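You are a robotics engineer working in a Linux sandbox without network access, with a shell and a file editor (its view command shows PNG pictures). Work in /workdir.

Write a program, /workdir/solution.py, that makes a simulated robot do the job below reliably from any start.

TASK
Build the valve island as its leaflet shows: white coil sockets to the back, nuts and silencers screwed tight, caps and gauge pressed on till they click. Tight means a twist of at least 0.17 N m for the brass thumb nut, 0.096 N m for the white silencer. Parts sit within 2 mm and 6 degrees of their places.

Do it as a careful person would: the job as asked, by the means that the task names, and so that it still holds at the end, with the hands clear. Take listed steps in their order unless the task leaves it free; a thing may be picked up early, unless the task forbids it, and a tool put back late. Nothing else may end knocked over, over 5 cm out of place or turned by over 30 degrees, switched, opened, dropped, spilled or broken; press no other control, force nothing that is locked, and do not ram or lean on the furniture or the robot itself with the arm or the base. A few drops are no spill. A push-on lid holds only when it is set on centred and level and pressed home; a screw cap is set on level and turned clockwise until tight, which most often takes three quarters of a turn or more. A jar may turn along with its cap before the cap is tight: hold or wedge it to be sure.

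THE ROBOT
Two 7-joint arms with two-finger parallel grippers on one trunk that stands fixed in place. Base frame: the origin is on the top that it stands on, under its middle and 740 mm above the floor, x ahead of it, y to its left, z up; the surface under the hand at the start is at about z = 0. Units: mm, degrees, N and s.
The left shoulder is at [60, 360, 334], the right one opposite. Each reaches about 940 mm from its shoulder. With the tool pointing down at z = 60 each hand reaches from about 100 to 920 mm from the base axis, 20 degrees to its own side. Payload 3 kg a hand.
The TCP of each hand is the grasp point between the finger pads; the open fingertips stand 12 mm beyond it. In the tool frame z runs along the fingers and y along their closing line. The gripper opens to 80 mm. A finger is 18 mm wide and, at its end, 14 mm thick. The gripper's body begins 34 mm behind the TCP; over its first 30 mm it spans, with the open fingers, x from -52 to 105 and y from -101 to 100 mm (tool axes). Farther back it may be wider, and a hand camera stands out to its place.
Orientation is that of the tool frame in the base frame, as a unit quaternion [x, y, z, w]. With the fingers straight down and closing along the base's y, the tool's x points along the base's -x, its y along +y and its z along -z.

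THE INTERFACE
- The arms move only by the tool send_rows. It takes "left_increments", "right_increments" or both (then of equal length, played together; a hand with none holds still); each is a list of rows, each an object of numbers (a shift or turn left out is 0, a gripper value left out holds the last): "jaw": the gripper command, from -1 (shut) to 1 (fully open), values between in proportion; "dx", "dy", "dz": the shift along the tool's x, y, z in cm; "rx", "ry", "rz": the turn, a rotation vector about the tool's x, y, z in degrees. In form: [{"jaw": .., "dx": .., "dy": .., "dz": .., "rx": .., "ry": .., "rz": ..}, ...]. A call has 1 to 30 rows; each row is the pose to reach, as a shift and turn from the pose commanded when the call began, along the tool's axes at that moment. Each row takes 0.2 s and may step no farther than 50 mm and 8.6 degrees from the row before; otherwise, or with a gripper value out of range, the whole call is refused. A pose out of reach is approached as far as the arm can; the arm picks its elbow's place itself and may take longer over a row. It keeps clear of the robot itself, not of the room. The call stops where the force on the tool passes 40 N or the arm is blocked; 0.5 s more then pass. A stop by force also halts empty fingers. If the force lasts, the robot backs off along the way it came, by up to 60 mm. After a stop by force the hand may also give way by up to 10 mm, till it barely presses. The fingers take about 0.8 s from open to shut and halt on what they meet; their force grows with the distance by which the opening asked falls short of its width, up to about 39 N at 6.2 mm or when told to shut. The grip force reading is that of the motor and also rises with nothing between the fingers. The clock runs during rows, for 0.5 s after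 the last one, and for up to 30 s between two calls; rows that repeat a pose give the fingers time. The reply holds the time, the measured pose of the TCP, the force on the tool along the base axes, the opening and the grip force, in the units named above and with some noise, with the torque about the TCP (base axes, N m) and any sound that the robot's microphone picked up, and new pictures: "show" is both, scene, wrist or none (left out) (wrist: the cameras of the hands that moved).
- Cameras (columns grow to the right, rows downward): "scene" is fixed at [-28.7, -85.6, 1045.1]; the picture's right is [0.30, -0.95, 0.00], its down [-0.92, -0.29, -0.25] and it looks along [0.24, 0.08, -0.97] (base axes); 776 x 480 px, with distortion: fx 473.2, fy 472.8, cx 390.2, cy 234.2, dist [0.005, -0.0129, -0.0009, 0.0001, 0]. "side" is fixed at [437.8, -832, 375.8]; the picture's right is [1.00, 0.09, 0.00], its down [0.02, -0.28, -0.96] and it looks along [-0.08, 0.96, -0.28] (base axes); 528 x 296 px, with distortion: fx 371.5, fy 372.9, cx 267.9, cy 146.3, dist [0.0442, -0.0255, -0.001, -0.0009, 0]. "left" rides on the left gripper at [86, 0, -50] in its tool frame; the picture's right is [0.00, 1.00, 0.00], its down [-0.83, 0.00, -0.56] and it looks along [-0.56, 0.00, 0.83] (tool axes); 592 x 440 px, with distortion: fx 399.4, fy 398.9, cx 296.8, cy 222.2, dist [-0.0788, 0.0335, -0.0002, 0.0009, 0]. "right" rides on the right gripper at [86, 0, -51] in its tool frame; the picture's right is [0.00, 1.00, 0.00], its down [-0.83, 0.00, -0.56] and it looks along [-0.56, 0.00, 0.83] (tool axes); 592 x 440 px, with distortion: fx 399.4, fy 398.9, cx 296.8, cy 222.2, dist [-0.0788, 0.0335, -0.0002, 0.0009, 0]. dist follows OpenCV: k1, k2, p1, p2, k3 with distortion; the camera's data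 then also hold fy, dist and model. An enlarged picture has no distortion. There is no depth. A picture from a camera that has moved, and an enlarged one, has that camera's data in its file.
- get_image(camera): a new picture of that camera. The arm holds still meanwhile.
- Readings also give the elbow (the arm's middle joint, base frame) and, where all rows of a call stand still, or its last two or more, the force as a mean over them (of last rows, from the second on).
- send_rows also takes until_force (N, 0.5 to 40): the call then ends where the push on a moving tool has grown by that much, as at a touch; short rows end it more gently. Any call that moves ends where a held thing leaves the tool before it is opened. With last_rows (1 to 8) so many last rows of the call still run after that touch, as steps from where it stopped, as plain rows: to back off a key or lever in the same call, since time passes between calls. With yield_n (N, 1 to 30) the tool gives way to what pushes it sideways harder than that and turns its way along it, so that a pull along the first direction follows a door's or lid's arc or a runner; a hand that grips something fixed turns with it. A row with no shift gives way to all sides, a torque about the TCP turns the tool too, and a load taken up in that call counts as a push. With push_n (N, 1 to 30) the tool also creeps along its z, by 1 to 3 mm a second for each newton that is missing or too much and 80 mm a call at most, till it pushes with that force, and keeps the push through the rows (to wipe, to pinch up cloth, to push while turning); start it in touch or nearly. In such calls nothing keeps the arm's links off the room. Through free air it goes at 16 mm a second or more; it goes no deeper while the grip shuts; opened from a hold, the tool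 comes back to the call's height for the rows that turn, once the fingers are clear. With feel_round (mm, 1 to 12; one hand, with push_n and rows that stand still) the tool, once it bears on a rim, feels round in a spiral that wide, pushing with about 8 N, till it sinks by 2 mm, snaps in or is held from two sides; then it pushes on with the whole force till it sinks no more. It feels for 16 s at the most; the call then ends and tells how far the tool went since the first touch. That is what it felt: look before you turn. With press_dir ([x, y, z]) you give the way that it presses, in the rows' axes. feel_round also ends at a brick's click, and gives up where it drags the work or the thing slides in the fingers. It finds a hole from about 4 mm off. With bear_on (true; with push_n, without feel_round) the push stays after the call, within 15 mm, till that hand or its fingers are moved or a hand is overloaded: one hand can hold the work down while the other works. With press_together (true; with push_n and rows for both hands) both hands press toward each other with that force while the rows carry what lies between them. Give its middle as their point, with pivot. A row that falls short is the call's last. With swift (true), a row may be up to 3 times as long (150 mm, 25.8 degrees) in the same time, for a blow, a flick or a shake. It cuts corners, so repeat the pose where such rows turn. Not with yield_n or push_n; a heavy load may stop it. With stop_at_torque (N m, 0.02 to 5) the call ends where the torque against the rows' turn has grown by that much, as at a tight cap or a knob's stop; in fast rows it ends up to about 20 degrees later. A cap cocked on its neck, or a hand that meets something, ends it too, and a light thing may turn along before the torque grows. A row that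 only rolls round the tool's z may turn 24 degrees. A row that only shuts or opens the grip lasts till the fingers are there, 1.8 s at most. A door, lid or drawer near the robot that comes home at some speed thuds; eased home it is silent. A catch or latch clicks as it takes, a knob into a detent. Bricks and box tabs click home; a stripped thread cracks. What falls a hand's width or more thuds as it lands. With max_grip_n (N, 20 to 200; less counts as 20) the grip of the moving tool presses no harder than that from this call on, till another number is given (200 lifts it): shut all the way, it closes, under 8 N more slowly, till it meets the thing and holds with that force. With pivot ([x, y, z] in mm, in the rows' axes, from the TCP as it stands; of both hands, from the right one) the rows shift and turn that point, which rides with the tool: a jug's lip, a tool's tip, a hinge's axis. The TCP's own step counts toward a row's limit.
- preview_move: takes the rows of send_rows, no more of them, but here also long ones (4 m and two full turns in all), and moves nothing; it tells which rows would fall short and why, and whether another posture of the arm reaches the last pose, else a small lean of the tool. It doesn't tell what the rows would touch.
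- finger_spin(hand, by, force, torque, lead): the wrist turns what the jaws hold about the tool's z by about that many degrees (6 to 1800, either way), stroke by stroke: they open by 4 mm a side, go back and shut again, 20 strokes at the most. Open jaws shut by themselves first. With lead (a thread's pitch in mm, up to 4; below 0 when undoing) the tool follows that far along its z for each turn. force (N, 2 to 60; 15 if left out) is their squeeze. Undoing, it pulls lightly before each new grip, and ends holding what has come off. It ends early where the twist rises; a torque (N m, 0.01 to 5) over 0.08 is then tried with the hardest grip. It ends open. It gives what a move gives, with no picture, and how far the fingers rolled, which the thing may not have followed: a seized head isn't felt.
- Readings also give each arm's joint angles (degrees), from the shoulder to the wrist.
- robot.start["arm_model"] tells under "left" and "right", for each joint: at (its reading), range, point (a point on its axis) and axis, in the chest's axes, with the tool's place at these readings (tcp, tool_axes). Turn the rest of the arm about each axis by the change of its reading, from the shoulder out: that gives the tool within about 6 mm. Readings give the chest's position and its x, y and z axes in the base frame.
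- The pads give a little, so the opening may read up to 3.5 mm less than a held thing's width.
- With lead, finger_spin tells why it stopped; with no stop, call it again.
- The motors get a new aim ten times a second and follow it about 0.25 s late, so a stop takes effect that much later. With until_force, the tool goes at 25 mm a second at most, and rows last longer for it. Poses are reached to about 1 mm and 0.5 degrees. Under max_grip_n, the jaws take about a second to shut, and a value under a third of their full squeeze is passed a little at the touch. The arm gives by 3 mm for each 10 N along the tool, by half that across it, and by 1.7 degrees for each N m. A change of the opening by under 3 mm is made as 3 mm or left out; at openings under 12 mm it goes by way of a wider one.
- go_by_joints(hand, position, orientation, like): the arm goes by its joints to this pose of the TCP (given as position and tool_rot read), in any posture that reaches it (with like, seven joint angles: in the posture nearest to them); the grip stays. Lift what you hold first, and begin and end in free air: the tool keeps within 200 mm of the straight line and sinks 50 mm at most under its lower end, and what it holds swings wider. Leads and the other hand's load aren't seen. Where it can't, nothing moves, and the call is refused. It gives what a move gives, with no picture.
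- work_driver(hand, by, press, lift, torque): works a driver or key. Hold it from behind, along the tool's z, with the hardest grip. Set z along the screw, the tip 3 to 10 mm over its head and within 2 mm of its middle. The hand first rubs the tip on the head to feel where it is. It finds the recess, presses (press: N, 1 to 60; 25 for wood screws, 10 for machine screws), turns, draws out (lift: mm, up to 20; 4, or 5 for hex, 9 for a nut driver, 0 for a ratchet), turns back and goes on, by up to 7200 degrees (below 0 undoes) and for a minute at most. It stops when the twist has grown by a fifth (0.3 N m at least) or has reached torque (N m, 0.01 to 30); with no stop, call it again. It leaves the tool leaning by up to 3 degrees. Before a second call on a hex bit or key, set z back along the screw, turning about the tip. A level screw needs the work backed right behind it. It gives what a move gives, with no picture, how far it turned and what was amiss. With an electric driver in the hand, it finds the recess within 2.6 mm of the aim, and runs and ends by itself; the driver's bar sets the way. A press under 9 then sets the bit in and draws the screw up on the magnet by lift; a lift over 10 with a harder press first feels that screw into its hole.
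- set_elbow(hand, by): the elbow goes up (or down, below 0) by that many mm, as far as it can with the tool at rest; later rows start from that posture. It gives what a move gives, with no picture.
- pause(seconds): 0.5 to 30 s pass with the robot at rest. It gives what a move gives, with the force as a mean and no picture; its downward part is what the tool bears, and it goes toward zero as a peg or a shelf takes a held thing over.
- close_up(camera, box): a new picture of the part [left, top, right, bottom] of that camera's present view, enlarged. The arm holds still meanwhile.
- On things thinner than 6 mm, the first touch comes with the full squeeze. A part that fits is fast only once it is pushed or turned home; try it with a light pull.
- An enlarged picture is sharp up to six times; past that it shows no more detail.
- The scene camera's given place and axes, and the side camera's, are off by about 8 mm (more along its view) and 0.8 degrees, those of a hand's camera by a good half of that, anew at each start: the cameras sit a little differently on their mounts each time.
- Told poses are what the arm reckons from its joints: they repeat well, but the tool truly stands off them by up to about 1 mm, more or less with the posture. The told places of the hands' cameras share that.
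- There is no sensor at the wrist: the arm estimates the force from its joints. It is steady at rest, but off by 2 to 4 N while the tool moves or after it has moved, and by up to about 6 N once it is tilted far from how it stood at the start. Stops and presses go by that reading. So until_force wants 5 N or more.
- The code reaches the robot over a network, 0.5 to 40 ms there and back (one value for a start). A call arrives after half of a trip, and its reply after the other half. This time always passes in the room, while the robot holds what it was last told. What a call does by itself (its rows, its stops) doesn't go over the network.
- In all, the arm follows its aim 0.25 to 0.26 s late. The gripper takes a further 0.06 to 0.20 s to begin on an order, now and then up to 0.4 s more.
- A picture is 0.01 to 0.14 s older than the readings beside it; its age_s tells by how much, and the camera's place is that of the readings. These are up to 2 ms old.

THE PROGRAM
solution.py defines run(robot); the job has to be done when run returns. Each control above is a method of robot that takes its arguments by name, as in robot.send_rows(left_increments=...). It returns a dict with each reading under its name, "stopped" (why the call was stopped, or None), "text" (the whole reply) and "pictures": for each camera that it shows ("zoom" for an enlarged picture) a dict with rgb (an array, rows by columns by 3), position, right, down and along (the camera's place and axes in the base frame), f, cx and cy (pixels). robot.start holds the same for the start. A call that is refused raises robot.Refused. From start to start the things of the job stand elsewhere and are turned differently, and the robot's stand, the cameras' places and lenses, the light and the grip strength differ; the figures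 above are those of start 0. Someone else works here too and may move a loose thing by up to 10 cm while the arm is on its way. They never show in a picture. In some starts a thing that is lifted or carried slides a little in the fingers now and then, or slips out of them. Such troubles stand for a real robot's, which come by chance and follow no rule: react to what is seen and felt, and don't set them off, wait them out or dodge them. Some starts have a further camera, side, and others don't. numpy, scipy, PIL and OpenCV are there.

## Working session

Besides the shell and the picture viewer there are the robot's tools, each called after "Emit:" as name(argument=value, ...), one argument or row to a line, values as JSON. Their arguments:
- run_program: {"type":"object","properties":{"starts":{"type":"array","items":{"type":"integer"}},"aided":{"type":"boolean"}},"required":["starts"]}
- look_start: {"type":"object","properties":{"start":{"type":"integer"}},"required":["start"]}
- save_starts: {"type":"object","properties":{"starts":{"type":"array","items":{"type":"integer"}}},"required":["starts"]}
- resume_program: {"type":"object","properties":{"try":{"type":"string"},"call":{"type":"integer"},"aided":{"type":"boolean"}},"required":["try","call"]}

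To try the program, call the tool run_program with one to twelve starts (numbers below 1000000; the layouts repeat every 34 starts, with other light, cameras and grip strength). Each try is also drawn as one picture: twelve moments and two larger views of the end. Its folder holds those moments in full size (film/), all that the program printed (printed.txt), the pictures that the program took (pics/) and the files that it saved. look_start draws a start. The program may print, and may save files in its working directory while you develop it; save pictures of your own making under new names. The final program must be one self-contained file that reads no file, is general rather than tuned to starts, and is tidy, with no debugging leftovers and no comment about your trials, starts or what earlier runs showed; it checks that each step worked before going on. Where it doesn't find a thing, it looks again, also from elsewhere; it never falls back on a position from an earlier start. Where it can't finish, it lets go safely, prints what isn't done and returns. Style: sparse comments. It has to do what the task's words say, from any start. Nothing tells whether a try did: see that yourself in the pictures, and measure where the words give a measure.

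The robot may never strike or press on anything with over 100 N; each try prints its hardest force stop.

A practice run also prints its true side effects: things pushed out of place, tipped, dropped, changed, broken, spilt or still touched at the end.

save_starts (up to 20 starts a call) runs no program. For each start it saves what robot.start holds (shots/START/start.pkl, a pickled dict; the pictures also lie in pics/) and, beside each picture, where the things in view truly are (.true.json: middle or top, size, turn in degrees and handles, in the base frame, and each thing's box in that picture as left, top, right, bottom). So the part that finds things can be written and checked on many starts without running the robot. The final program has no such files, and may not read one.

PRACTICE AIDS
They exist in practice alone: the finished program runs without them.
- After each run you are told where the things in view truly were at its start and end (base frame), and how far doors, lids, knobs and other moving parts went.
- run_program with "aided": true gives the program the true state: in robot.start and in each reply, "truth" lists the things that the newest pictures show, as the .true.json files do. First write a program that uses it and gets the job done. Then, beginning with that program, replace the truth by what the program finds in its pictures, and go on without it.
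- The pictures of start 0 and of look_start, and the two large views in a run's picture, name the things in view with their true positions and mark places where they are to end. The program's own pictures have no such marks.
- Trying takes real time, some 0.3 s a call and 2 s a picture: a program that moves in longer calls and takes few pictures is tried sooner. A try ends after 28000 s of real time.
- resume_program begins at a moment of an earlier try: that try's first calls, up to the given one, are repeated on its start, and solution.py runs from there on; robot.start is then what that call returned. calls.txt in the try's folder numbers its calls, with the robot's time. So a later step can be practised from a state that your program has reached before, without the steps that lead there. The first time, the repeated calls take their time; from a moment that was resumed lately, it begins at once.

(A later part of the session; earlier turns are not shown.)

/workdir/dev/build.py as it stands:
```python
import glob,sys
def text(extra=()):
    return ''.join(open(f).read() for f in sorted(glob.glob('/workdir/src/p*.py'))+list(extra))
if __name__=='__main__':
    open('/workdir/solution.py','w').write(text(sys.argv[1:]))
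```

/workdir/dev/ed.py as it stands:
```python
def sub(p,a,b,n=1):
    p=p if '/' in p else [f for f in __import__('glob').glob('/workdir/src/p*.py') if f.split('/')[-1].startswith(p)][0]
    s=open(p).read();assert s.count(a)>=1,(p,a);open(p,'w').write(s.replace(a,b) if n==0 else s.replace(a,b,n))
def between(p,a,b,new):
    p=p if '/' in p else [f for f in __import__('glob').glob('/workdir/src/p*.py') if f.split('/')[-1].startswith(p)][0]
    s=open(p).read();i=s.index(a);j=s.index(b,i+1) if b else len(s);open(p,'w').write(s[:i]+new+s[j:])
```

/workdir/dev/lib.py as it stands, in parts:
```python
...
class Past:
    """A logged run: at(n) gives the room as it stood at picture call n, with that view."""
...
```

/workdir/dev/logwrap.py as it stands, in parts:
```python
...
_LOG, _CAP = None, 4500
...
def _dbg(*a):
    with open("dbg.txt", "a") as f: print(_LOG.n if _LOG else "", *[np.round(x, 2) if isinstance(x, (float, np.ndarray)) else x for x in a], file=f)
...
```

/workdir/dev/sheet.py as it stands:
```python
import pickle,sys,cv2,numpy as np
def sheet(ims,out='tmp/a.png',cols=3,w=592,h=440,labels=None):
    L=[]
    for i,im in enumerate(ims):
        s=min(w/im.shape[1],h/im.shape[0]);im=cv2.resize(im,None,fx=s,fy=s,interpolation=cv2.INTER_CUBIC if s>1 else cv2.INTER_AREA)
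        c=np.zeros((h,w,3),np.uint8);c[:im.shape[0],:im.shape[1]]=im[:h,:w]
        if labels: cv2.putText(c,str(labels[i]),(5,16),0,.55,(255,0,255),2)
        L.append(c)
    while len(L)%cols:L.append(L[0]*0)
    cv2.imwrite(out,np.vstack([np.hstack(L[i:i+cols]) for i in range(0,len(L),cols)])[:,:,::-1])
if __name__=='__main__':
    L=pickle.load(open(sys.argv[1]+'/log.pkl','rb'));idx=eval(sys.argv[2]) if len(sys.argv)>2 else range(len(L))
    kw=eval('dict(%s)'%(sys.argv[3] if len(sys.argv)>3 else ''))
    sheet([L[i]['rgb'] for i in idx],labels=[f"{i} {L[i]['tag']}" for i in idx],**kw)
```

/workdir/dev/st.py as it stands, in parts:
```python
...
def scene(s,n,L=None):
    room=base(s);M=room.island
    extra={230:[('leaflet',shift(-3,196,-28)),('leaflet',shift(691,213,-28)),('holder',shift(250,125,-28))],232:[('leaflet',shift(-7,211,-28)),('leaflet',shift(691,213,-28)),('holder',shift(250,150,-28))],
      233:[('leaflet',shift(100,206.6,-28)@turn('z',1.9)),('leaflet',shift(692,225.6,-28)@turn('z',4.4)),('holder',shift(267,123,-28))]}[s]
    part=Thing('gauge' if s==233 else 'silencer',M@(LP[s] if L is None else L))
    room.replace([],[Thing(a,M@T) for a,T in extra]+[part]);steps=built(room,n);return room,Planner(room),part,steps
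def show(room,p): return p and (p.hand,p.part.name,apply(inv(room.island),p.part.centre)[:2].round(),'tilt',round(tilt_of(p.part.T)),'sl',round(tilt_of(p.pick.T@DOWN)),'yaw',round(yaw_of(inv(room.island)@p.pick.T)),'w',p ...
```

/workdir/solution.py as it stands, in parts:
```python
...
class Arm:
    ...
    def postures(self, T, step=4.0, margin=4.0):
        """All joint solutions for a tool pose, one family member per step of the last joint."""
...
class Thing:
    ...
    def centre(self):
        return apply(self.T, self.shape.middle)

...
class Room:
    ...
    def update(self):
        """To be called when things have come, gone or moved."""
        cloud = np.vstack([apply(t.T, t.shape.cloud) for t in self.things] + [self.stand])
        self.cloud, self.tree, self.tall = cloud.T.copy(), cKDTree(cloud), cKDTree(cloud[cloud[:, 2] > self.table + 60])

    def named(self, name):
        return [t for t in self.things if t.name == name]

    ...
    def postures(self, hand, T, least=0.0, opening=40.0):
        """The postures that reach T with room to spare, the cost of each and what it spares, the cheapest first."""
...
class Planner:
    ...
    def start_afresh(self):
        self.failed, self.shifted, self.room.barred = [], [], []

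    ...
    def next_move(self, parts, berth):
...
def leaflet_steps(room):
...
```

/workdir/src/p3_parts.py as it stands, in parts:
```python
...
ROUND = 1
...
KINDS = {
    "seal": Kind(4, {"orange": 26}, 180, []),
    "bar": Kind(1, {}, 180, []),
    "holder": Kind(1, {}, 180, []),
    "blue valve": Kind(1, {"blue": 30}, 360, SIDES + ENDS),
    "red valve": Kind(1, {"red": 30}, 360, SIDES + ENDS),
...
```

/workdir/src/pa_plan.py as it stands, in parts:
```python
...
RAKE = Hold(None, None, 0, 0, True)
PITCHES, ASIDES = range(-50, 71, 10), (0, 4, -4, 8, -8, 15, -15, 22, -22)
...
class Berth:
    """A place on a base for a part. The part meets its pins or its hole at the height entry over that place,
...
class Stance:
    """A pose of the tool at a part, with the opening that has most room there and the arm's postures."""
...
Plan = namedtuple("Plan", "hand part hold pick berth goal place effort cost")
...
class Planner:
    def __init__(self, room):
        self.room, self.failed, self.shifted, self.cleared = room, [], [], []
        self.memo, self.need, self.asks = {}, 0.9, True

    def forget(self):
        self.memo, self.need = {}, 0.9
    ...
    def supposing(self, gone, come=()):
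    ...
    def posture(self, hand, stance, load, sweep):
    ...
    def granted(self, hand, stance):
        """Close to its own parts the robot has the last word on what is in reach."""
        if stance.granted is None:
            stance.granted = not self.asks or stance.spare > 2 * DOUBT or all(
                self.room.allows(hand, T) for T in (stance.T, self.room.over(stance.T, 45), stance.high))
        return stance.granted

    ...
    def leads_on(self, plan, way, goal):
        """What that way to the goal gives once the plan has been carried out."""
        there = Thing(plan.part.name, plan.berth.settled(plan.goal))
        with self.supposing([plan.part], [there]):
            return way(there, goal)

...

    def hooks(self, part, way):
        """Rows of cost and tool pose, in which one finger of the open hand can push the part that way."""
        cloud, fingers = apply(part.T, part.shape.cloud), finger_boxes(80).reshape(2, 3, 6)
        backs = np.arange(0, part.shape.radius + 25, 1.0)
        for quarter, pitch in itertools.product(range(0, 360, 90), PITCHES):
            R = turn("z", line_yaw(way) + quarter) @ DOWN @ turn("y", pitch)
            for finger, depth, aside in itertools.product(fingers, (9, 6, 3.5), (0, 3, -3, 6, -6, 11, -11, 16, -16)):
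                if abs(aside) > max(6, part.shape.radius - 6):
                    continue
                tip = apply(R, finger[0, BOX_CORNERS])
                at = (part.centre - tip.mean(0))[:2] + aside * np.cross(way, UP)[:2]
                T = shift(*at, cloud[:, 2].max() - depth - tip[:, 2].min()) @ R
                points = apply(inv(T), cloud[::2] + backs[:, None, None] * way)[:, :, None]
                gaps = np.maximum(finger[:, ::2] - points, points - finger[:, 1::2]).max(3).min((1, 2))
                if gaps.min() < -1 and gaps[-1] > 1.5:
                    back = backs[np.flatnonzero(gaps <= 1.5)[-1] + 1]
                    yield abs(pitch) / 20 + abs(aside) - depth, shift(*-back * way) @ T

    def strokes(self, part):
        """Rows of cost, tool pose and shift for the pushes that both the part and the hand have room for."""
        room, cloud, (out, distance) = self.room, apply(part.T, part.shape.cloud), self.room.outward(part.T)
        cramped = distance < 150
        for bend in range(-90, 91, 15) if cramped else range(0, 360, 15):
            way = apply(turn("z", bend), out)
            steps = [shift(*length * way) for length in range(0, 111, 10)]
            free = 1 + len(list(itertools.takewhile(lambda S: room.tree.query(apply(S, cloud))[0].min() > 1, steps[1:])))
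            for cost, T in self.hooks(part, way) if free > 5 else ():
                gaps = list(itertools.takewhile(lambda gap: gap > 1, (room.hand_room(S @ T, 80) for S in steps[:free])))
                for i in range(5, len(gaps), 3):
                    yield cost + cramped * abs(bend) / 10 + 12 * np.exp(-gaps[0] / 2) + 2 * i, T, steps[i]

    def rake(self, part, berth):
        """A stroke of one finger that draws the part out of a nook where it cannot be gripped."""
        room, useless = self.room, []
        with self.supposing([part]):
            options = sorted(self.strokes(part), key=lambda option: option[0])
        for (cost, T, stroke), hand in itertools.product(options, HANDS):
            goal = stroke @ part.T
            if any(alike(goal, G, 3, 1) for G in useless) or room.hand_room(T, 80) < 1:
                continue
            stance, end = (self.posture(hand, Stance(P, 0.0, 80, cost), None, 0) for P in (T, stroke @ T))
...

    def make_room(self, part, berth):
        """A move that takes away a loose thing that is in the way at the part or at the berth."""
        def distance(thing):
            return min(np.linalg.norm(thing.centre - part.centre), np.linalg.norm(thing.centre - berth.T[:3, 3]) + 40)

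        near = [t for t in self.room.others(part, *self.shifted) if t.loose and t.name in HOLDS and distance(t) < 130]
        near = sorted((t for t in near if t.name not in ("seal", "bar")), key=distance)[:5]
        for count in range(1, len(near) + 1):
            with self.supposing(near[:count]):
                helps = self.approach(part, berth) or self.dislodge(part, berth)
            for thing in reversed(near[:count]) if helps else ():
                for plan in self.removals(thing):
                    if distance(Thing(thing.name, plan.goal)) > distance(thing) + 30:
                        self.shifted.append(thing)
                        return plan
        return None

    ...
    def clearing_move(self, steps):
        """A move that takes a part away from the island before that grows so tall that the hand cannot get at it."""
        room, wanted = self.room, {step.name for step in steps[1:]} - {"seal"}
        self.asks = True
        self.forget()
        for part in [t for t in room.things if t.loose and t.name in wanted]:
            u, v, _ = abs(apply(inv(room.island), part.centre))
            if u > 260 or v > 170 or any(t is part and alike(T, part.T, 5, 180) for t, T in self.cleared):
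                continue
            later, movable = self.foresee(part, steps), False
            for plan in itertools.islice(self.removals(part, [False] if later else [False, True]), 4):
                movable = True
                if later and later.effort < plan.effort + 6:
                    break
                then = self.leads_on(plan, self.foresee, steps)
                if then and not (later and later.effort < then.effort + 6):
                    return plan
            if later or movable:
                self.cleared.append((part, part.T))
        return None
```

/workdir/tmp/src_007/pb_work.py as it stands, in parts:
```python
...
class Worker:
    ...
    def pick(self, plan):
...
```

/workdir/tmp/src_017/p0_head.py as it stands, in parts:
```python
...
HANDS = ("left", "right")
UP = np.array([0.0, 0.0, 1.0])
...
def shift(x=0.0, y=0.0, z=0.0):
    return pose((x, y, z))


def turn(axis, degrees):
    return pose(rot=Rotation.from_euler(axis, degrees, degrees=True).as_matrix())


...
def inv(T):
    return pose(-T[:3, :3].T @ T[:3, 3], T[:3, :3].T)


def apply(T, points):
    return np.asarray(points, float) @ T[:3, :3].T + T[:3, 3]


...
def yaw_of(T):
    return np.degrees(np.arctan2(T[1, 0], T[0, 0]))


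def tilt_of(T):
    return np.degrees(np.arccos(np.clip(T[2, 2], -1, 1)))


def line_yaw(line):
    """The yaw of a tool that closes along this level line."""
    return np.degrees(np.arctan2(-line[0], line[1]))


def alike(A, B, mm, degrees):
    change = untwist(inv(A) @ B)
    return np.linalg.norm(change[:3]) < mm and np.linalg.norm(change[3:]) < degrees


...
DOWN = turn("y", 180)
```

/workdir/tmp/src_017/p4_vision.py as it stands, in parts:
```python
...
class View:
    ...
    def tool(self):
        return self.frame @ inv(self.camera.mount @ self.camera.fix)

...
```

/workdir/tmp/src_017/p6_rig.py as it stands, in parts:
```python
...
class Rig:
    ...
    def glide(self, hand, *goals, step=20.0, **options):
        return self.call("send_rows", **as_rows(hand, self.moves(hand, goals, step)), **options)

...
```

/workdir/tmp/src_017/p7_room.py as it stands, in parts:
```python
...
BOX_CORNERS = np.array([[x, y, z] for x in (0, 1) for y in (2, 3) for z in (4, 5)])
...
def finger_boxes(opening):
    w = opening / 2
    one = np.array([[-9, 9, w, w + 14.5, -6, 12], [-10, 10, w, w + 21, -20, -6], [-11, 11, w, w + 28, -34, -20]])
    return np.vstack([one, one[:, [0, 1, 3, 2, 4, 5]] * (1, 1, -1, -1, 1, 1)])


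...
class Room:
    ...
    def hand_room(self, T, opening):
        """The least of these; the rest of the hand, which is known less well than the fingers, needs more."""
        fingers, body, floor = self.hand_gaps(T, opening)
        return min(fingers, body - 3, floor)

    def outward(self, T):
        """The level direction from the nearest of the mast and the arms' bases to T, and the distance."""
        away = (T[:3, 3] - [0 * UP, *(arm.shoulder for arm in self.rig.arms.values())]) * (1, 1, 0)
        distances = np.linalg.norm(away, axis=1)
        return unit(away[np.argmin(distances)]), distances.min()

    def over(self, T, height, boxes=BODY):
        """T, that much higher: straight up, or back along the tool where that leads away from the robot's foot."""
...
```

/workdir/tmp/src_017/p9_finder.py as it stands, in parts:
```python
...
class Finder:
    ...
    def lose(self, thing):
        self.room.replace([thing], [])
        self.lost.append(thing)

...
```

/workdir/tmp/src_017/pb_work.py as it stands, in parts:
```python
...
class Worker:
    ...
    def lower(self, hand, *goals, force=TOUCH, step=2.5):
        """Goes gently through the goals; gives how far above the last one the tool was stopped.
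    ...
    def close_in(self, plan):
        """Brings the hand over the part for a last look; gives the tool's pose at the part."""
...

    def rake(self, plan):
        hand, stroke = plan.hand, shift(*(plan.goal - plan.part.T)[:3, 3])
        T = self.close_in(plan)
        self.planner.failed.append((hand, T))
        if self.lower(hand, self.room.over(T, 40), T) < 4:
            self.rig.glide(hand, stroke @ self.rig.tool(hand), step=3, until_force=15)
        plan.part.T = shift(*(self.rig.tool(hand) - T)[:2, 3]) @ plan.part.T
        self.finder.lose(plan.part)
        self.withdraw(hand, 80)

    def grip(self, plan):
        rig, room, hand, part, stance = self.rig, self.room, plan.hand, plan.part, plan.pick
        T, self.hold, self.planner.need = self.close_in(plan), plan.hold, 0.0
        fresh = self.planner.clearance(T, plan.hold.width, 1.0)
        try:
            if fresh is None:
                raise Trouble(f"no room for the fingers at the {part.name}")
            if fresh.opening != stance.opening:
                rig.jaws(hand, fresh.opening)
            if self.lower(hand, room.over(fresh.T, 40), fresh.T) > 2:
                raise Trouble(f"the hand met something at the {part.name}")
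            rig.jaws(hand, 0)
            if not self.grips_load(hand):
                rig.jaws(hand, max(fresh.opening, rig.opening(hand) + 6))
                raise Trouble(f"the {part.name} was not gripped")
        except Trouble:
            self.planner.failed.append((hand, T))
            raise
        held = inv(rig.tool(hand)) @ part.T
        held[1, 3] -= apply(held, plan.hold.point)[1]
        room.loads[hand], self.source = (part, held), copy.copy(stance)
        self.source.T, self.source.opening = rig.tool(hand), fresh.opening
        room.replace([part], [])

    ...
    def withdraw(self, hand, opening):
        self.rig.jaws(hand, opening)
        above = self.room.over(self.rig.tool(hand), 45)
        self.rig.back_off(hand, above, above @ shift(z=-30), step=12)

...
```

```bash
cd /workdir/dev; python3 - <<'E'
from ed import *
between('pa','    def hooks(self, part, way):','    def make_room(self','''    def hooks(self, part, way):
        """Rows of cost, tool pose and opening, in which one finger of the open hand can push the part that way."""
        cloud, fingers = apply(part.T, part.shape.cloud), finger_boxes(80).reshape(2, 3, 6)
        backs = np.arange(0, part.shape.radius + 25, 1.0)
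        for quarter, pitch in itertools.product(range(0, 360, 90), PITCHES):
            R = turn("z", line_yaw(way) + quarter) @ DOWN @ turn("y", pitch)
            for finger, depth, aside in itertools.product(fingers, (9, 6, 3.5), (0, 3, -3, 6, -6)):
                tip = apply(R, finger[0, BOX_CORNERS])
                at = (part.centre - tip.mean(0))[:2] + aside * np.cross(way, UP)[:2]
                T = shift(*at, cloud[:, 2].max() - depth - tip[:, 2].min()) @ R
                points = apply(inv(T), cloud[::2] + backs[:, None, None] * way)[:, :, None]
                gaps = np.maximum(finger[:, ::2] - points, points - finger[:, 1::2]).max(3).min((1, 2))
                if gaps[0] < 0 and gaps[-1] > 1.5:
                    back = backs[np.flatnonzero(gaps <= 1.5)[-1] + 1]
                    yield abs(pitch) / 20 + abs(aside) - depth, shift(*-back * way) @ T, 80

    def drags(self, part, way):
        """The same for the shut fingertips just over a low part. One that can roll is best drawn lengthwise."""
        cloud = apply(part.T, part.shape.cloud)
        height = cloud[:, 2].max()
        top = np.r_[cloud[cloud[:, 2] > height - 1.5, :2].mean(0), height + 1.5]
        rolling = 8 * abs(np.cross(part.T[:3, 2], way)[2]) * (KINDS[part.name].period == ROUND)
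        for yaw, pitch, back in itertools.product(range(0, 360, 45), range(-40, 41, 10), (2, 0, -3)):
            if np.ptp(cloud[:, 2]) < 34 and not (pitch and back < 0):
                R = turn("z", yaw_of(self.room.island) + yaw) @ DOWN @ turn("y", pitch)
                lowest = apply(R, (9 * np.sign(R[2, 0].round(3)) * -1, 0, 12))
                yield rolling + abs(pitch) / 3 - back / 2, shift(*top - lowest - back * way) @ R, 0

    def strokes(self, part, touches):
        """Rows of cost, tool pose, opening and shift, for those of these touches whose stroke has room."""
        room, cloud, (out, distance) = self.room, apply(part.T, part.shape.cloud), self.room.outward(part.T)
        cramped = distance < 150
        for bend in range(-90, 91, 15) if cramped else range(0, 360, 15):
            way = apply(turn("z", bend), out)
            steps = [shift(*length * way) for length in range(10, 111, 10)]
            steps = list(itertools.takewhile(lambda S: room.tree.query(apply(S, cloud))[0].min() > 1, steps))
            for cost, T, opening in touches(part, way) if len(steps) > 4 else ():
                gaps = (room.hand_room(S @ T, opening) for S in (shift(), *steps))
                gaps = list(itertools.takewhile(lambda gap: gap > 1, gaps))
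                for i in range(5, len(gaps), 3):
                    yield cost + cramped * abs(bend) / 10 + 12 * np.exp(-gaps[0] / 2) + 2 * i, T, opening, steps[i - 1]

    def stroke(self, part, touches, way, goal):
        """A stroke that draws the part out of a nook, to where that way leads on to the goal."""
        useless = []
        with self.supposing([part]):
            options = sorted(self.strokes(part, touches), key=lambda option: option[0])
        for (cost, T, opening, stroke), hand in itertools.product(options, HANDS):
            there = stroke @ part.T
            if any(alike(there, G, 3, 1) for G in useless) or self.room.hand_room(T, opening) < 1:
                continue
            stance, end = (self.posture(hand, Stance(P, 0.0, opening, cost), None, 0) for P in (T, stroke @ T))
            if stance and end and self.granted(hand, stance):
                plan = Plan(hand, part, RAKE, stance, Berth(part.name, there, None), there, stance, cost, cost)
                if self.leads_on(plan, way, goal):
                    return plan
                useless.append(there)
        return None

    def rake(self, part, berth):
        """The same as a last means, for a part that cannot be gripped where it is."""
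        cramped = self.room.outward(part.T)[1] < 150
        kinds = (self.hooks, self.drags) if cramped else (self.drags, self.hooks)
        return next(filter(None, (self.stroke(part, touches, self.approach, berth) for touches in kinds)), None)

''')
sub('pa','9 * np.sign(R[2, 0].round(3)) * -1','-9 * np.sign(R[2, 0].round(3))')
sub('pa','''        self.memo, self.need, self.asks = {}, 0.9, True

    def forget''','''        self.memo, self.need, self.asks, self.early_drags = {}, 0.9, True, 6

    def forget''')
sub('pa','''            if later or movable:
                self.cleared.append((part, part.T))
''','''            if later or movable:
                self.cleared.append((part, part.T))
            elif self.early_drags:
                self.early_drags -= 1
                if plan := self.stroke(part, self.drags, self.foresee, steps):
                    return plan
''')
between('pb','    def rake(self, plan):','    def grip(self','''    def rake(self, plan):
        rig, hand, opening = self.rig, plan.hand, plan.pick.opening
        T, stroke = self.close_in(plan), shift(*(plan.goal - plan.part.T)[:3, 3])
        self.planner.failed.append((hand, T))
        if opening:
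            if self.lower(hand, self.room.over(T, 40), T) < 4:
                rig.glide(hand, stroke @ rig.tool(hand), step=3, until_force=15)
        elif self.lower(hand, self.room.over(T, 40), shift(z=4) @ T) < 2:
            self.lower(hand, shift(z=-5) @ T, force=6, step=1.5)
            pressed = shift(z=-1.5) @ rig.tool(hand)
            rig.glide(hand, pressed, stroke @ pressed, step=3)
        plan.part.T = shift(*(rig.tool(hand) - T)[:2, 3]) @ plan.part.T
        self.finder.lose(plan.part)
        self.withdraw(hand, opening)

''')
sub('pb','''        rig, hand, opening = self.rig, plan.hand, plan.pick.opening
        T, stroke = self.close_in(plan), shift(*(plan.goal - plan.part.T)[:3, 3])
''','''        rig, hand, opening = self.rig, plan.hand, plan.pick.opening
        stroke = shift(*(plan.goal - plan.part.T)[:3, 3])
        T = self.close_in(plan)
''')
E
cat > t169.py <<'E'
from st import *
for s,n in eval(sys.argv[1]):
    room,pl,part,steps=scene(s,n);b=steps[-2];t=time.time();M=room.island
    with pl.supposing([part]): O=sorted(pl.strokes(part,pl.drags),key=lambda o:o[0])
    print('==',s,n,len(O),'%.0fs'%(time.time()-t))
    for c,T,op,S in O[:5]: print(round(c,1),(inv(M)@T)[:3,3],'sl',round(tilt_of(T@DOWN)),'yaw',round(yaw_of(inv(M)@T)),inv(M)[:3,:3]@S[:3,3],round(room.hand_room(T,op),1))
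    p=pl.rake(part,b) if n else pl.clearing_move(steps);print(show(room,p),p and (inv(M)@p.pick.T)[:3,3],'%.0fs'%(time.time()-t),flush=True)
E
(timeout 300 python3 t169.py "[(230,19),(230,0)]" > ../tmp/o1 2>&1 & timeout 300 python3 t169.py "[(232,19),(232,0)]" > ../tmp/o2 2>&1; wait); cat ../tmp/o1 ../tmp/o2; cat logwrap.py exp2.py
```

```text
== 230 19 10 1s
25.1 [ 79.6  -56.01   6.68] sl 40 yaw 90 [-42.36 -26.57   0.  ] 1.5
25.9 [ 77.91 -57.07   6.68] sl 40 yaw 90 [-42.36 -26.57   0.  ] 1.6
27.4 [ 79.27 -55.61   6.68] sl 40 yaw 90 [-34.04 -36.62   0.  ] 1.5
28.0 [ 77.91 -57.07   6.68] sl 40 yaw 90 [-34.04 -36.62   0.  ] 1.6
29.5 [ 78.85 -55.3    6.68] sl 40 yaw 90 [-23.4  -44.19   0.  ] 1.5
('left', 'silencer', array([ 81., -55.]), 'tilt', 90, 'sl', 40, 'yaw', 90, 'w', 0, 'ROUGH', 'eff', np.float64(25.1), np.float64(25.1), 'to', array([ 50., -75.])) [ 79.6  -56.01   6.68] 6s
== 230 0 34 1s
13.1 [ 79.27 -54.79   3.7 ] sl 0 yaw 90 [-34.04 -36.62   0.  ] 1.5
14.8 [ 77.91 -56.25   3.7 ] sl 0 yaw 90 [-34.04 -36.62   0.  ] 1.5
16.6 [ 77.91 -56.25   3.7 ] sl 0 yaw 90 [-23.4  -44.19   0.  ] 1.5
19.1 [ 79.27 -54.79   3.7 ] sl 0 yaw 90 [-54.46 -58.6    0.  ] 1.5
20.2 [ 75.87 -58.45   3.7 ] sl 0 yaw 90 [-34.04 -36.62   0.  ] 1.4
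('left', 'silencer', array([ 81., -55.]), 'tilt', 90, 'sl', 0, 'yaw', 90, 'w', 0, 'ROUGH', 'eff', np.float64(13.1), np.float64(13.1), 'to', array([ 58., -86.])) [ 79.27 -54.79   3.7 ] 8s
== 232 19 2 2s
35.6 [ 76.13 -53.76   6.68] sl 40 yaw 90 [-21.38 -45.2    0.  ] 1.5
36.7 [ 75.63 -53.6    6.68] sl 40 yaw 90 [ -8.96 -49.19   0.  ] 1.1
('left', 'silencer', array([ 79., -57.]), 'tilt', 90, 'sl', 40, 'yaw', 90, 'w', 0, 'ROUGH', 'eff', np.float64(35.6), np.float64(35.6), 'to', array([  68., -108.])) [ 76.13 -53.76   6.68] 6s
== 232 0 4 1s
21.7 [ 76.98 -57.22   3.7 ] sl 0 yaw 45 [ 28.45 -41.12   0.  ] 1.2
27.7 [ 76.98 -57.22   3.7 ] sl 0 yaw 45 [ 45.52 -65.79   0.  ] 1.2
35.6 [ 76.13 -53.76   6.68] sl 40 yaw 90 [-21.38 -45.2    0.  ] 1.5
36.7 [ 75.63 -53.6    6.68] sl 40 yaw 90 [ -8.96 -49.19   0.  ] 1.1
('left', 'silencer', array([ 79., -57.]), 'tilt', 90, 'sl', 0, 'yaw', 45, 'w', 0, 'ROUGH', 'eff', np.float64(21.7), np.float64(21.7), 'to', array([ 118., -104.])) [ 76.98 -57.22   3.7 ] 8s


import pickle as _pickle, time as _time, traceback as _tb
_LOG, _CAP = None, 4500
class _Late(BaseException): pass
def _dbg(*a):
    with open("dbg.txt", "a") as f: print(_LOG.n if _LOG else "", *[np.round(x, 2) if isinstance(x, (float, np.ndarray)) else x for x in a], file=f)
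class _Log:
    def __init__(s, robot):
        s.r, s.Refused, s.start, s.n = robot, robot.Refused, robot.start, 0; s.t0 = _time.time()
        s.f = open("calls.pkl", "wb"); s.put("start", {}, robot.start, 0)
    def put(s, name, args, reply, dt):
        reply = dict(reply)
        if "pictures" in reply: reply["pictures"] = {c: {k: v for k, v in p.items() if k != "rgb"} for c, p in reply["pictures"].items()}
        _pickle.dump((name, args, reply, dt), s.f); s.f.flush()
    def __getattr__(s, name):
        def f(**k):
            t = _time.time(); s.n += 1
            if t - s.t0 > _CAP: raise _Late()
            try: r = getattr(s.r, name)(**k)
            except s.Refused as e:
                s.put(name, k, {"refused": str(e)}, _time.time() - t); raise
            s.put(name, k, r, _time.time() - t); return r
        return f
def _state(room):
    rig = room.rig
    th = lambda t: (t.name, t.T, t.score, t.fitted, [s.corners for s in t.shape.solids] if t.name == "strangers" else None)
    return dict(n=_LOG.n, island=room.island, things=[th(t) for t in room.things], loads={h: l and (th(l[0]), l[1]) for h, l in room.loads.items()},
                cams={h: (c.fix, c.mat, c.arm.errors, c.mount, c.offset) for h, c in rig.cameras.items()})
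def _spy(cls, name, before=None, after=None):
    f = getattr(cls, name, None)
    if f is None: return
    def g(s, *a, **k):
        x = before(s, *a, **k) if before else None
        r = f(s, *a, **k)
        if after: after(s, r, x, *a, **k)
        return r
    setattr(cls, name, g)
def _save(room, tag):
    with open("states.pkl", "ab") as f: _pickle.dump({**_state(room), "tag": tag}, f)
def _look(s, hand): _save(_ROOM[0], "look")
_ROOM = []
_spy(Room, "__init__", None, lambda s, r, x, rig: _ROOM.append(s))
_spy(Rig, "look", lambda s, hand: _ROOM[-1].island is not None and _save(_ROOM[-1], "look"))
_spy(Worker, "fit_part", lambda s, b: (_save(s.room, "step"), _dbg("STEP", b.name, "t", s.rig.state["time_s"])))
_spy(Worker, "move", lambda s, p: _dbg(" plan", p.hand, "at", p.part.centre.round(), "tilt", round(tilt_of(p.part.T)), "slant", round(tilt_of(p.pick.T @ DOWN)), round(tilt_of(p.place.T @ DOWN)), "w", p.hold[2], p.pick.opening, "lift", p.pick.lift, p.place.lift, "cost", p.cost, "to", p.berth.base.name if p.berth.base else (p.goal[:3, 3].round(), round(tilt_of(p.goal))), "INPLACE" * (p.place is p.pick), "ROUGH" * p.hold.rough, p.part.name))
_spy(Finder, "confirm", lambda s, v, p: p.T, lambda s, r, x, v, p: _dbg("  confirm", untwist(inv(x) @ p.T)[[0, 1, 5]], p.score))
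_spy(Finder, "in_hand", None, lambda s, r, _, v, p, x, hold: _dbg("  in_hand", np.r_[apply(r[0], hold[0]) - apply(x, hold[0]), untwist(r[0] @ inv(x))[3:]], r[1], "op", [s.rig.opening(h) for h in HANDS]))
def _extra(s, r, x, control, **k):
    more = {a: b for a, b in r.items() if not a.startswith(("left_", "right_", "chest")) and a not in ("text", "pictures", "time_s") and b is not None}
    more = {a: str(b)[:70] for a, b in more.items() if "joints allow" not in a and "head pan" not in a and "so far" not in a and a != "taken" and "changed by as much" not in str(b)}
    if more and control not in ("preview_move", "finger_spin"): _dbg("   >", control, more)
_spy(Rig, "call", None, _extra)
_spy(Finder, "drift", None, lambda s, r, x, v, b, *a: _dbg("  drift", untwist(inv(b.T) @ r @ b.T)[[0, 1, 2, 5]]))
_spy(Finder, "askew", None, lambda s, r, x, v, p, e: _dbg("  askew", untwist(inv(p.T) @ r.T), r.score))
_spy(Planner, "clearing_move", lambda s, st: _time.process_time(), lambda s, r, x, st: (r or _time.process_time() - x > 5) and _dbg(" CLEAR", r and r.part.name, round(_time.process_time() - x)))
_spy(Finder, "changes", None, lambda s, r, x: _dbg("  changes", *[p.round() for p in r]))
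_spy(Finder, "inspect", None, lambda s, r, x, n, p, f: _dbg("  inspect", p.round(), r and r.score))
_spy(Worker, "peck", None, lambda s, r, x, *a: _dbg("  peck", r))
_spy(Finder, "search", lambda s, *a, **k: _dbg(" search", *a), lambda s, r, x, *a, **k: _dbg(" found", *((r.centre.round(), round(tilt_of(r.T)), r.score) if r else [None])))
_spy(Worker, "verify", None, lambda s, r, x, *a: _dbg("  verify", *(r if isinstance(r, tuple) else [r])))
_spy(Worker, "lower", None, lambda s, r, x, *a, **k: s.rig.state["stopped"] and _dbg("  stop", r))
_spy(Trouble, "__init__", lambda s, *a: _dbg("  TROUBLE", *a))
_run = run
def run(robot):
    global _LOG
    t, c = _time.time(), _time.process_time()
    _LOG = _Log(robot)
    try: _run(_LOG)
    except _Late: print("WALL CAP")
    except Exception: print(_tb.format_exc()[-900:])
    print("wall", round(_time.time() - t), "cpu", round(_time.process_time() - c))
def _mech(s, r, x, control, **k):
    if control == "finger_spin" or "push_n" in k or k.get("until_force", 0) > 10:
        h = k.get("hand") or min(HANDS, key=lambda h: s.tool(h)[2, 3])
        _dbg("   #", control, k.get("until_force", ""), (inv(_ROOM[-1].island) @ s.tool(h))[:3, 3], "op", s.opening(h), r.get("fingers rolled", ""), r.get("strokes", ""), (r["stopped"] or "")[:60] if control == "finger_spin" or "push_n" in k else "", r.get("heard", ""))
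_spy(Rig, "call", None, _mech)
_spy(Room, "allows", None, lambda s, r, x, h, T: r or _dbg("  denied", h, T[:3, 3].round(), round(tilt_of(T @ DOWN))))
_spy(Room, "hop", None, lambda s, r, x, h, T, q: r or _dbg("  declined", h, T[:3, 3].round(), q.round(), s.arm_gaps(h, q, s.rig.opening(h), s.rig.joints(other(h)))[1].round()))

_fit, _bad = Worker.fit_part, []
def _fit_part(s, b):
    names = {x.name for x in _bad}
    under = any(np.linalg.norm((x.T - b.T)[:2, 3]) < 15 for x in _bad if x.name != "bar")
    if under or (b.name in ("bar", "nut") and names - {"nut"}): _bad.append(b); return True
    if not _fit(s, b): _bad.append(b); print("FAILED", b.name)
    return True
Worker.fit_part = _fit_part
```

```bash
cd /workdir/dev; python3 - <<'E'
from ed import *
sub('pa','itertools.product(range(0, 360, 45), range(-40, 41, 10), (2, 0, -3))','itertools.product(range(0, 360, 30), PITCHES, (2, 0, -3))')
E
cat > exp3.py <<'E'

Worker.fit_part = lambda s, b: False
_rake = Worker.rake
def _rake2(s, plan):
    n = _LOG.n
    _rake(s, plan); _dbg("  raked, calls", n, _LOG.n)
Worker.rake = _rake2
E
cd ..; python3 dev/build.py dev/logwrap.py dev/exp3.py
```

```text
(no output)
```

Emit:
run_program(
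  starts=[230,232],
)

```text
start 230: the program ran to its end; ended at 259 s after 282 calls; force stops 0; side effects: none; picture: runs/018_start230/film.png
truly, at the start (base frame, mm): orange seal plate middle [280.0, 262.0, 17.0], turned -85.0 degrees; orange seal plate middle [284.0, 210.0, 17.0], turned -85.0 degrees; orange seal plate middle [289.0, 158.0, 17.0], turned -85.0 degrees; orange seal plate middle [294.0, 106.0, 17.0], turned -85.0 degrees; blue valve middle [323.0, 342.0, 35.0], turned -19.0 degrees; red valve middle [432.0, -27.0, 35.0], turned -172.0 degrees; green valve middle [90.0, 41.0, 35.0], turned 82.0 degrees; black blanking block middle [35.0, 161.0, 16.0], turned 171.0 degrees; clamp bar middle [356.0, 190.0, 18.0], turned -85.0 degrees; solenoid coil middle [189.0, -209.0, 14.0], turned -103.0 degrees; solenoid coil middle [277.0, -270.0, 14.0], turned -125.0 degrees; solenoid coil middle [185.0, -273.0, 14.0], turned -76.0 degrees; brass thumb nut middle [436.0, -125.0, 8.0], turned -154.0 degrees; brass thumb nut middle [122.0, -204.0, 8.0], turned 167.0 degrees; yellow coil cap middle [350.0, -83.0, 7.0], turned -128.0 degrees; yellow coil cap middle [350.0, -351.0, 7.0], turned 96.0 degrees
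truly, at the end (base frame, mm): orange seal plate middle [280.0, 262.0, 17.0], turned -85.0 degrees; orange seal plate middle [284.0, 210.0, 17.0], turned -85.0 degrees; orange seal plate middle [289.0, 158.0, 17.0], turned -85.0 degrees; orange seal plate middle [294.0, 106.0, 17.0], turned -85.0 degrees; blue valve middle [323.0, 342.0, 35.0], turned -19.0 degrees; red valve middle [432.0, -27.0, 35.0], turned -172.0 degrees; green valve middle [90.0, 41.0, 35.0], turned 82.0 degrees; black blanking block middle [35.0, 161.0, 16.0], turned 171.0 degrees; clamp bar middle [356.0, 190.0, 18.0], turned -85.0 degrees; solenoid coil middle [189.0, -209.0, 14.0], turned -103.0 degrees; solenoid coil middle [277.0, -270.0, 14.0], turned -125.0 degrees; solenoid coil middle [185.0, -273.0, 14.0], turned -76.0 degrees; brass thumb nut middle [436.0, -125.0, 8.0], turned -154.0 degrees; brass thumb nut middle [122.0, -204.0, 8.0], turned 167.0 degrees; yellow coil cap middle [439.0, 299.0, 7.0], turned -133.0 degrees; yellow coil cap middle [350.0, -351.0, 7.0], turned 96.0 degrees
Not done: seal, seal, seal, seal, block, blue valve, red valve, green valve, bar, nut, nut, nut, coil, coil, coil, cap, cap, cap, silencer, silencer, gauge
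wall 504 cpu 100

start 232: the program ran to its end; ended at 268 s after 380 calls; force stops 0; side effects: none; picture: runs/018_start232/film.png
truly, at the start (base frame, mm): orange seal plate middle [388.0, 327.0, 17.0], turned -99.0 degrees; orange seal plate middle [380.0, 276.0, 17.0], turned -99.0 degrees; orange seal plate middle [372.0, 224.0, 17.0], turned -99.0 degrees; orange seal plate middle [364.0, 173.0, 17.0], turned -99.0 degrees; blue valve middle [414.0, -9.0, 35.0], turned -70.0 degrees; red valve middle [165.0, -118.0, 35.0], turned -103.0 degrees; green valve middle [94.0, 209.0, 35.0], turned 53.0 degrees; black blanking block middle [209.0, 106.0, 16.0], turned -79.0 degrees; clamp bar middle [445.0, 239.0, 18.0], turned -99.0 degrees; solenoid coil middle [276.0, -255.0, 14.0], turned 152.0 degrees; solenoid coil middle [190.0, -261.0, 14.0], turned -94.0 degrees; solenoid coil middle [301.0, -388.0, 14.0], turned -86.0 degrees; brass thumb nut middle [418.0, -71.0, 8.0], turned 1.0 degrees; brass thumb nut middle [199.0, -324.0, 8.0], turned -77.0 degrees; yellow coil cap middle [121.0, -168.0, 7.0], turned 13.0 degrees; yellow coil cap middle [350.0, -347.0, 7.0], turned 90.0 degrees
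truly, at the end (base frame, mm): orange seal plate middle [388.0, 327.0, 17.0], turned -99.0 degrees; orange seal plate middle [380.0, 276.0, 17.0], turned -99.0 degrees; orange seal plate middle [372.0, 224.0, 17.0], turned -99.0 degrees; orange seal plate middle [364.0, 173.0, 17.0], turned -99.0 degrees; blue valve middle [414.0, -9.0, 35.0], turned -70.0 degrees; red valve middle [165.0, -118.0, 35.0], turned -103.0 degrees; green valve middle [94.0, 209.0, 35.0], turned 53.0 degrees; black blanking block middle [209.0, 106.0, 16.0], turned -79.0 degrees; clamp bar middle [445.0, 239.0, 18.0], turned -99.0 degrees; solenoid coil middle [276.0, -255.0, 14.0], turned 152.0 degrees; solenoid coil middle [190.0, -261.0, 14.0], turned -94.0 degrees; solenoid coil middle [301.0, -388.0, 14.0], turned -86.0 degrees; brass thumb nut middle [418.0, -71.0, 8.0], turned 1.0 degrees; brass thumb nut middle [199.0, -324.0, 8.0], turned -77.0 degrees; yellow coil cap middle [121.0, -168.0, 7.0], turned 13.0 degrees; yellow coil cap middle [350.0, -347.0, 7.0], turned 90.0 degrees
Not done: seal, seal, seal, seal, block, blue valve, red valve, green valve, bar, nut, nut, nut, coil, coil, coil, cap, cap, cap, silencer, silencer, gauge
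wall 615 cpu 102
```

```bash
cd /workdir/runs; for s in 230 232; do echo == $s; grep -v denied 018_start$s/dbg.txt | cut -c1-190 | tail -42; ls 018_start$s/pics/*.png | sed 's/.*\///' | sort -n | tail -9 | tr '\n' ' '; done
```

```text
== 230
172  CLEAR cap 28
172  plan left at [351. -82.   8.] tilt 0 slant 0 0 w 18 32 lift 0.0 0.0 cost 5.28 to (array([440., 300.,   1.]), 0)   cap
178   confirm [ 0.65  0.11 -0.49] 0.82
191  CLEAR silencer 6
191  plan left at [ 238. -151.   10.] tilt 90 slant 0 0 w 0 0 lift 0.0 0.0 cost 12.56 to (array([ 217., -119.,   10.]), 90) INPLACE ROUGH silencer
196   confirm [-0.49 -0.85  0.  ] 0.71
199   stop 3.23
202   raked, calls 191 202
203  search silencer [ 213.02 -109.55    9.86]
206   inspect [ 213. -110.   16.] 0.76
206  found [ 212. -110.   10.] 90 0.76
264  CLEAR silencer 8
264  plan left at [ 212. -110.   10.] tilt 90 slant 0 0 w 18 27 lift 0.0 0.0 cost 8.71 to (array([440., 232.,  10.]), 90)   silencer
270   confirm [0.15 0.26 0.  ] 0.67
064_right.png 068_right.png 072_right.png 074_right.png 077_scene.png 198_left.png 219_left.png 231_left.png 296_left.png == 232
288  CLEAR silencer 45
288  plan left at [ 227. -157.    9.] tilt 90 slant 0 5 w 32 46 lift 0.0 0.0 cost 33.86 to (array([240., 208.,   9.]), 90)  ROUGH silencer
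294   confirm [-0.21 -0.36  0.  ] 0.74
299   TROUBLE go_by_joints was refused: it found no way there; nothing moved
299   declined left [295. 167. 144.] [ 110.   14.  -75.  145. -158.  -29. -163.] [97.]
301   TROUBLE go_by_joints was refused: it found no way there; nothing moved
304   TROUBLE go_by_joints was refused: it found no way there; nothing moved
312  search silencer [240.   220.     9.39]
318   inspect [240. 220.  15.] 0.7
318  found [240. 220.   9.] 90 0.7
321  CLEAR silencer 8
321  plan left at [ 390. -311.    9.] tilt 90 slant 0 20 w 40 54 lift 0.0 0.0 cost 21.19 to (array([ 366., -409.,   10.]), 90)  ROUGH silencer
329   confirm [ 0.22  0.39 -0.  ] 0.71
340  search silencer [ 360.  -420.    10.2]
343   inspect [ 360. -420.   15.] 0.71
343  found [ 362. -421.    9.] 90 0.71
061_right.png 063_right.png 066_right.png 068_right.png 071_scene.png 314_left.png 342_right.png 354_left.png 370_left.png 
```

```bash
cd /workdir/dev; python3 - <<'E'
from ed import *
sub('pa','''        cramped = self.room.outward(part.T)[1] < 150
        kinds = (self.hooks, self.drags) if cramped else (self.drags, self.hooks)
''','''        kinds = [self.hooks, self.drags] if self.room.outward(part.T)[1] < 150 else [self.drags]
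''')
sub('pa','if np.ptp(cloud[:, 2]) < 34 and not','if np.ptp(cloud[:, 2]) < 25 and not')
sub('pa','''        """The same as a last means, for a part that cannot be gripped where it is."""
''','''        """Such a stroke as a last means; at the robot's foot there is seldom room over the part, so hooks go first."""
''')
E
cat > t171.py <<'E'
from st import *
for L2 in (shift(656,212,-28)@turn('z',-3.4),shift(670,215,-28)@turn('z',4)):
    room,pl,part,steps=scene(233,20);b=steps[-1];room.named('leaflet')[1].T=room.island@L2;room.named('leaflet')[0].T=room.named('leaflet')[0].T@shift(3);room.update()
    for i in range(3):
        t=time.time();p=pl.next_move([part],b);print(i,show(room,p),'%.0fs'%(time.time()-t),flush=True)
        if p: break
        pl.start_afresh()
E
cat > t172.py <<'E'
from st import *
for s in (230,232):
    room,pl,part,steps=scene(s,19);t=time.time();p=pl.next_move([part],steps[-2]);print(s,show(room,p),'%.0fs'%(time.time()-t),flush=True)
E
(timeout 100 python3 t171.py > ../tmp/o1 2>&1 & timeout 100 python3 t172.py > ../tmp/o2 2>&1; wait); cat ../tmp/o1 ../tmp/o2; cd ..; python3 dev/build.py; awk 'length>120 {print FILENAME": "FNR}' src/p*.py; grep -n "def hooks" -A72 solution.py
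```

```text
0 None 1s
1 ('right', 'gauge', array([366., 284.]), 'tilt', 0, 'sl', 0, 'yaw', -30, 'w', 40, '', 'eff', np.float64(4.2), np.float64(6.6), 'to', 'holder') 1s
0 None 1s
1 None 1s
2 ('right', 'gauge', array([366., 284.]), 'tilt', 0, 'sl', 0, 'yaw', -30, 'w', 40, '', 'eff', np.float64(3.5), np.float64(5.9), 'to', 'holder') 1s
230 ('left', 'silencer', array([ 81., -55.]), 'tilt', 90, 'sl', 40, 'yaw', 90, 'w', 0, 'ROUGH', 'eff', np.float64(25.1), np.float64(25.1), 'to', array([ 50., -75.])) 6s
232 ('left', 'silencer', array([ 79., -57.]), 'tilt', 90, 'sl', 40, 'yaw', 90, 'w', 0, 'ROUGH', 'eff', np.float64(35.6), np.float64(35.6), 'to', array([  68., -108.])) 6s
2430:    def hooks(self, part, way):
2431-        """Rows of cost, tool pose and opening, in which one finger of the open hand can push the part that way."""
2432-        cloud, fingers = apply(part.T, part.shape.cloud), finger_boxes(80).reshape(2, 3, 6)
2433-        backs = np.arange(0, part.shape.radius + 25, 1.0)
2434-        for quarter, pitch in itertools.product(range(0, 360, 90), PITCHES):
2435-            R = turn("z", line_yaw(way) + quarter) @ DOWN @ turn("y", pitch)
2436-            for finger, depth, aside in itertools.product(fingers, (9, 6, 3.5), (0, 3, -3, 6, -6)):
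2437-                tip = apply(R, finger[0, BOX_CORNERS])
2438-                at = (part.centre - tip.mean(0))[:2] + aside * np.cross(way, UP)[:2]
2439-                T = shift(*at, cloud[:, 2].max() - depth - tip[:, 2].min()) @ R
2440-                points = apply(inv(T), cloud[::2] + backs[:, None, None] * way)[:, :, None]
2441-                gaps = np.maximum(finger[:, ::2] - points, points - finger[:, 1::2]).max(3).min((1, 2))
2442-                if gaps[0] < 0 and gaps[-1] > 1.5:
2443-                    back = backs[np.flatnonzero(gaps <= 1.5)[-1] + 1]
2444-                    yield abs(pitch) / 20 + abs(aside) - depth, shift(*-back * way) @ T, 80
2445-
2446-    def drags(self, part, way):
2447-        """The same for the shut fingertips just over a low part. One that can roll is best drawn lengthwise."""
2448-        cloud = apply(part.T, part.shape.cloud)
2449-        height = cloud[:, 2].max()
2450-        top = np.r_[cloud[cloud[:, 2] > height - 1.5, :2].mean(0), height + 1.5]
2451-        rolling = 8 * abs(np.cross(part.T[:3, 2], way)[2]) * (KINDS[part.name].period == ROUND)
2452-        for yaw, pitch, back in itertools.product(range(0, 360, 30), PITCHES, (2, 0, -3)):
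2453-            if np.ptp(cloud[:, 2]) < 25 and not (pitch and back < 0):
2454-                R = turn("z", yaw_of(self.room.island) + yaw) @ DOWN @ turn("y", pitch)
2455-                lowest = apply(R, (-9 * np.sign(R[2, 0].round(3)), 0, 12))
2456-                yield rolling + abs(pitch) / 3 - back / 2, shift(*top - lowest - back * way) @ R, 0
2457-
2458-    def strokes(self, part, touches):
2459-        """Rows of cost, tool pose, opening and shift, for those of these touches whose stroke has room."""
2460-        room, cloud, (out, distance) = self.room, apply(part.T, part.shape.cloud), self.room.outward(part.T)
2461-        cramped = distance < 150
2462-        for bend in range(-90, 91, 15) if cramped else range(0, 360, 15):
2463-            way = apply(turn("z", bend), out)
2464-            steps = [shift(*length * way) for length in range(10, 111, 10)]
2465-            steps = list(itertools.takewhile(lambda S: room.tree.query(apply(S, cloud))[0].min() > 1, steps))
2466-            for cost, T, opening in touches(part, way) if len(steps) > 4 else ():
2467-                gaps = (room.hand_room(S @ T, opening) for S in (shift(), *steps))
2468-                gaps = list(itertools.takewhile(lambda gap: gap > 1, gaps))
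2469-                for i in range(5, len(gaps), 3):
2470-                    yield cost + cramped * abs(bend) / 10 + 12 * np.exp(-gaps[0] / 2) + 2 * i, T, opening, steps[i - 1]
2471-
2472-    def stroke(self, part, touches, way, goal):
2473-        """A stroke that draws the part out of a nook, to where that way leads on to the goal."""
2474-        useless = []
2475-        with self.supposing([part]):
2476-            options = sorted(self.strokes(part, touches), key=lambda option: option[0])
2477-        for (cost, T, opening, stroke), hand in itertools.product(options, HANDS):
2478-            there = stroke @ part.T
2479-            if any(alike(there, G, 3, 1) for G in useless) or self.room.hand_room(T, opening) < 1:
2480-                continue
2481-            stance, end = (self.posture(hand, Stance(P, 0.0, opening, cost), None, 0) for P in (T, stroke @ T))
2482-            if stance and end and self.granted(hand, stance):
2483-                plan = Plan(hand, part, RAKE, stance, Berth(part.name, there, None), there, stance, cost, cost)
2484-                if self.leads_on(plan, way, goal):
2485-                    return plan
2486-                useless.append(there)
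2487-        return None
2488-
2489-    def rake(self, part, berth):
2490-        """Such a stroke as a last means; at the robot's foot there is seldom room over the part, so hooks go first."""
2491-        kinds = [self.hooks, self.drags] if self.room.outward(part.T)[1] < 150 else [self.drags]
2492-        return next(filter(None, (self.stroke(part, touches, self.approach, berth) for touches in kinds)), None)
2493-
2494-    def make_room(self, part, berth):
2495-        """A move that takes away a loose thing that is in the way at the part or at the berth."""
2496-        def distance(thing):
2497-            return min(np.linalg.norm(thing.centre - part.centre), np.linalg.norm(thing.centre - berth.T[:3, 3]) + 40)
2498-
2499-        near = [t for t in self.room.others(part, *self.shifted) if t.loose and t.name in HOLDS and distance(t) < 130]
2500-        near = sorted((t for t in near if t.name not in ("seal", "bar")), key=distance)[:5]
2501-        for count in range(1, len(near) + 1):
2502-            with self.supposing(near[:count]):
```

```bash
cd /workdir/dev; grep -n "w 0 80" ../runs/016_start155/dbg.txt | cut -c1-200; cat > t173.py <<'E'
from lib import *
run='016_start155';n=[int(l.split()[0]) for l in open(f'/workdir/runs/{run}/dbg.txt') if 'w 0 80' in l][0]
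P=Past(run);P.at(max(x['n'] for x in P.S if x['tag']=='step' and x['n']<=n));room=P.room;room.allows=lambda h,T:room.postures(h,T)[2].max(initial=-99)>-2
pl=Planner(room);caps=[t for t in room.named('cap') if t.loose];b=[s for s in leaflet_steps(room) if s.name=='cap'][-1];print([c.centre.round() for c in caps]);t=time.time()
c=min(caps,key=lambda c:np.hypot(*c.centre[:2]));p=pl.rake(c,b);print(p and (p.hand,p.pick.opening,round(tilt_of(p.pick.T@DOWN)),p.goal[:3,3].round(),p.cost),round(time.time()-t))
E
(timeout 150 python3 t173.py > ../tmp/o1 2>&1 & timeout 170 python3 - > ../tmp/o2 2>&1 <<'E'
import ast,builtins
src=open('/workdir/solution.py').read();ast.parse(src)
import re
names=set(re.findall(r'def (\w+)',src))
print('unused defs',[n for n in names if len(re.findall(r'\b'+n+r'\b',src))<2 and n!='run' and not n.startswith('__')])
print('dev leftovers',[w for w in ('_dbg','pickle','truth','open(','imwrite') if w in src])
E
wait); cat ../tmp/o1 ../tmp/o2; cd ..; cp solution.py tmp/solution_019.py; cp -r src tmp/src_019
```

```text
209:1280  plan left at [78. -4.  7.] tilt 0 slant 50 50 w 0 80 lift 0.0 0.0 cost 14.66 to (array([120., -31.,   0.]), 0) INPLACE ROUGH cap
215:1298  plan left at [ 98. -17.   7.] tilt 0 slant 40 40 w 0 80 lift 0.0 0.0 cost 4.37 to (array([148., -26.,   0.]), 0) INPLACE ROUGH cap
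[array([78., -4.,  7.])]
('left', 80, 50, array([120., -31.,   0.]), np.float64(14.664567937908785)) 22
unused defs []
dev leftovers []
```

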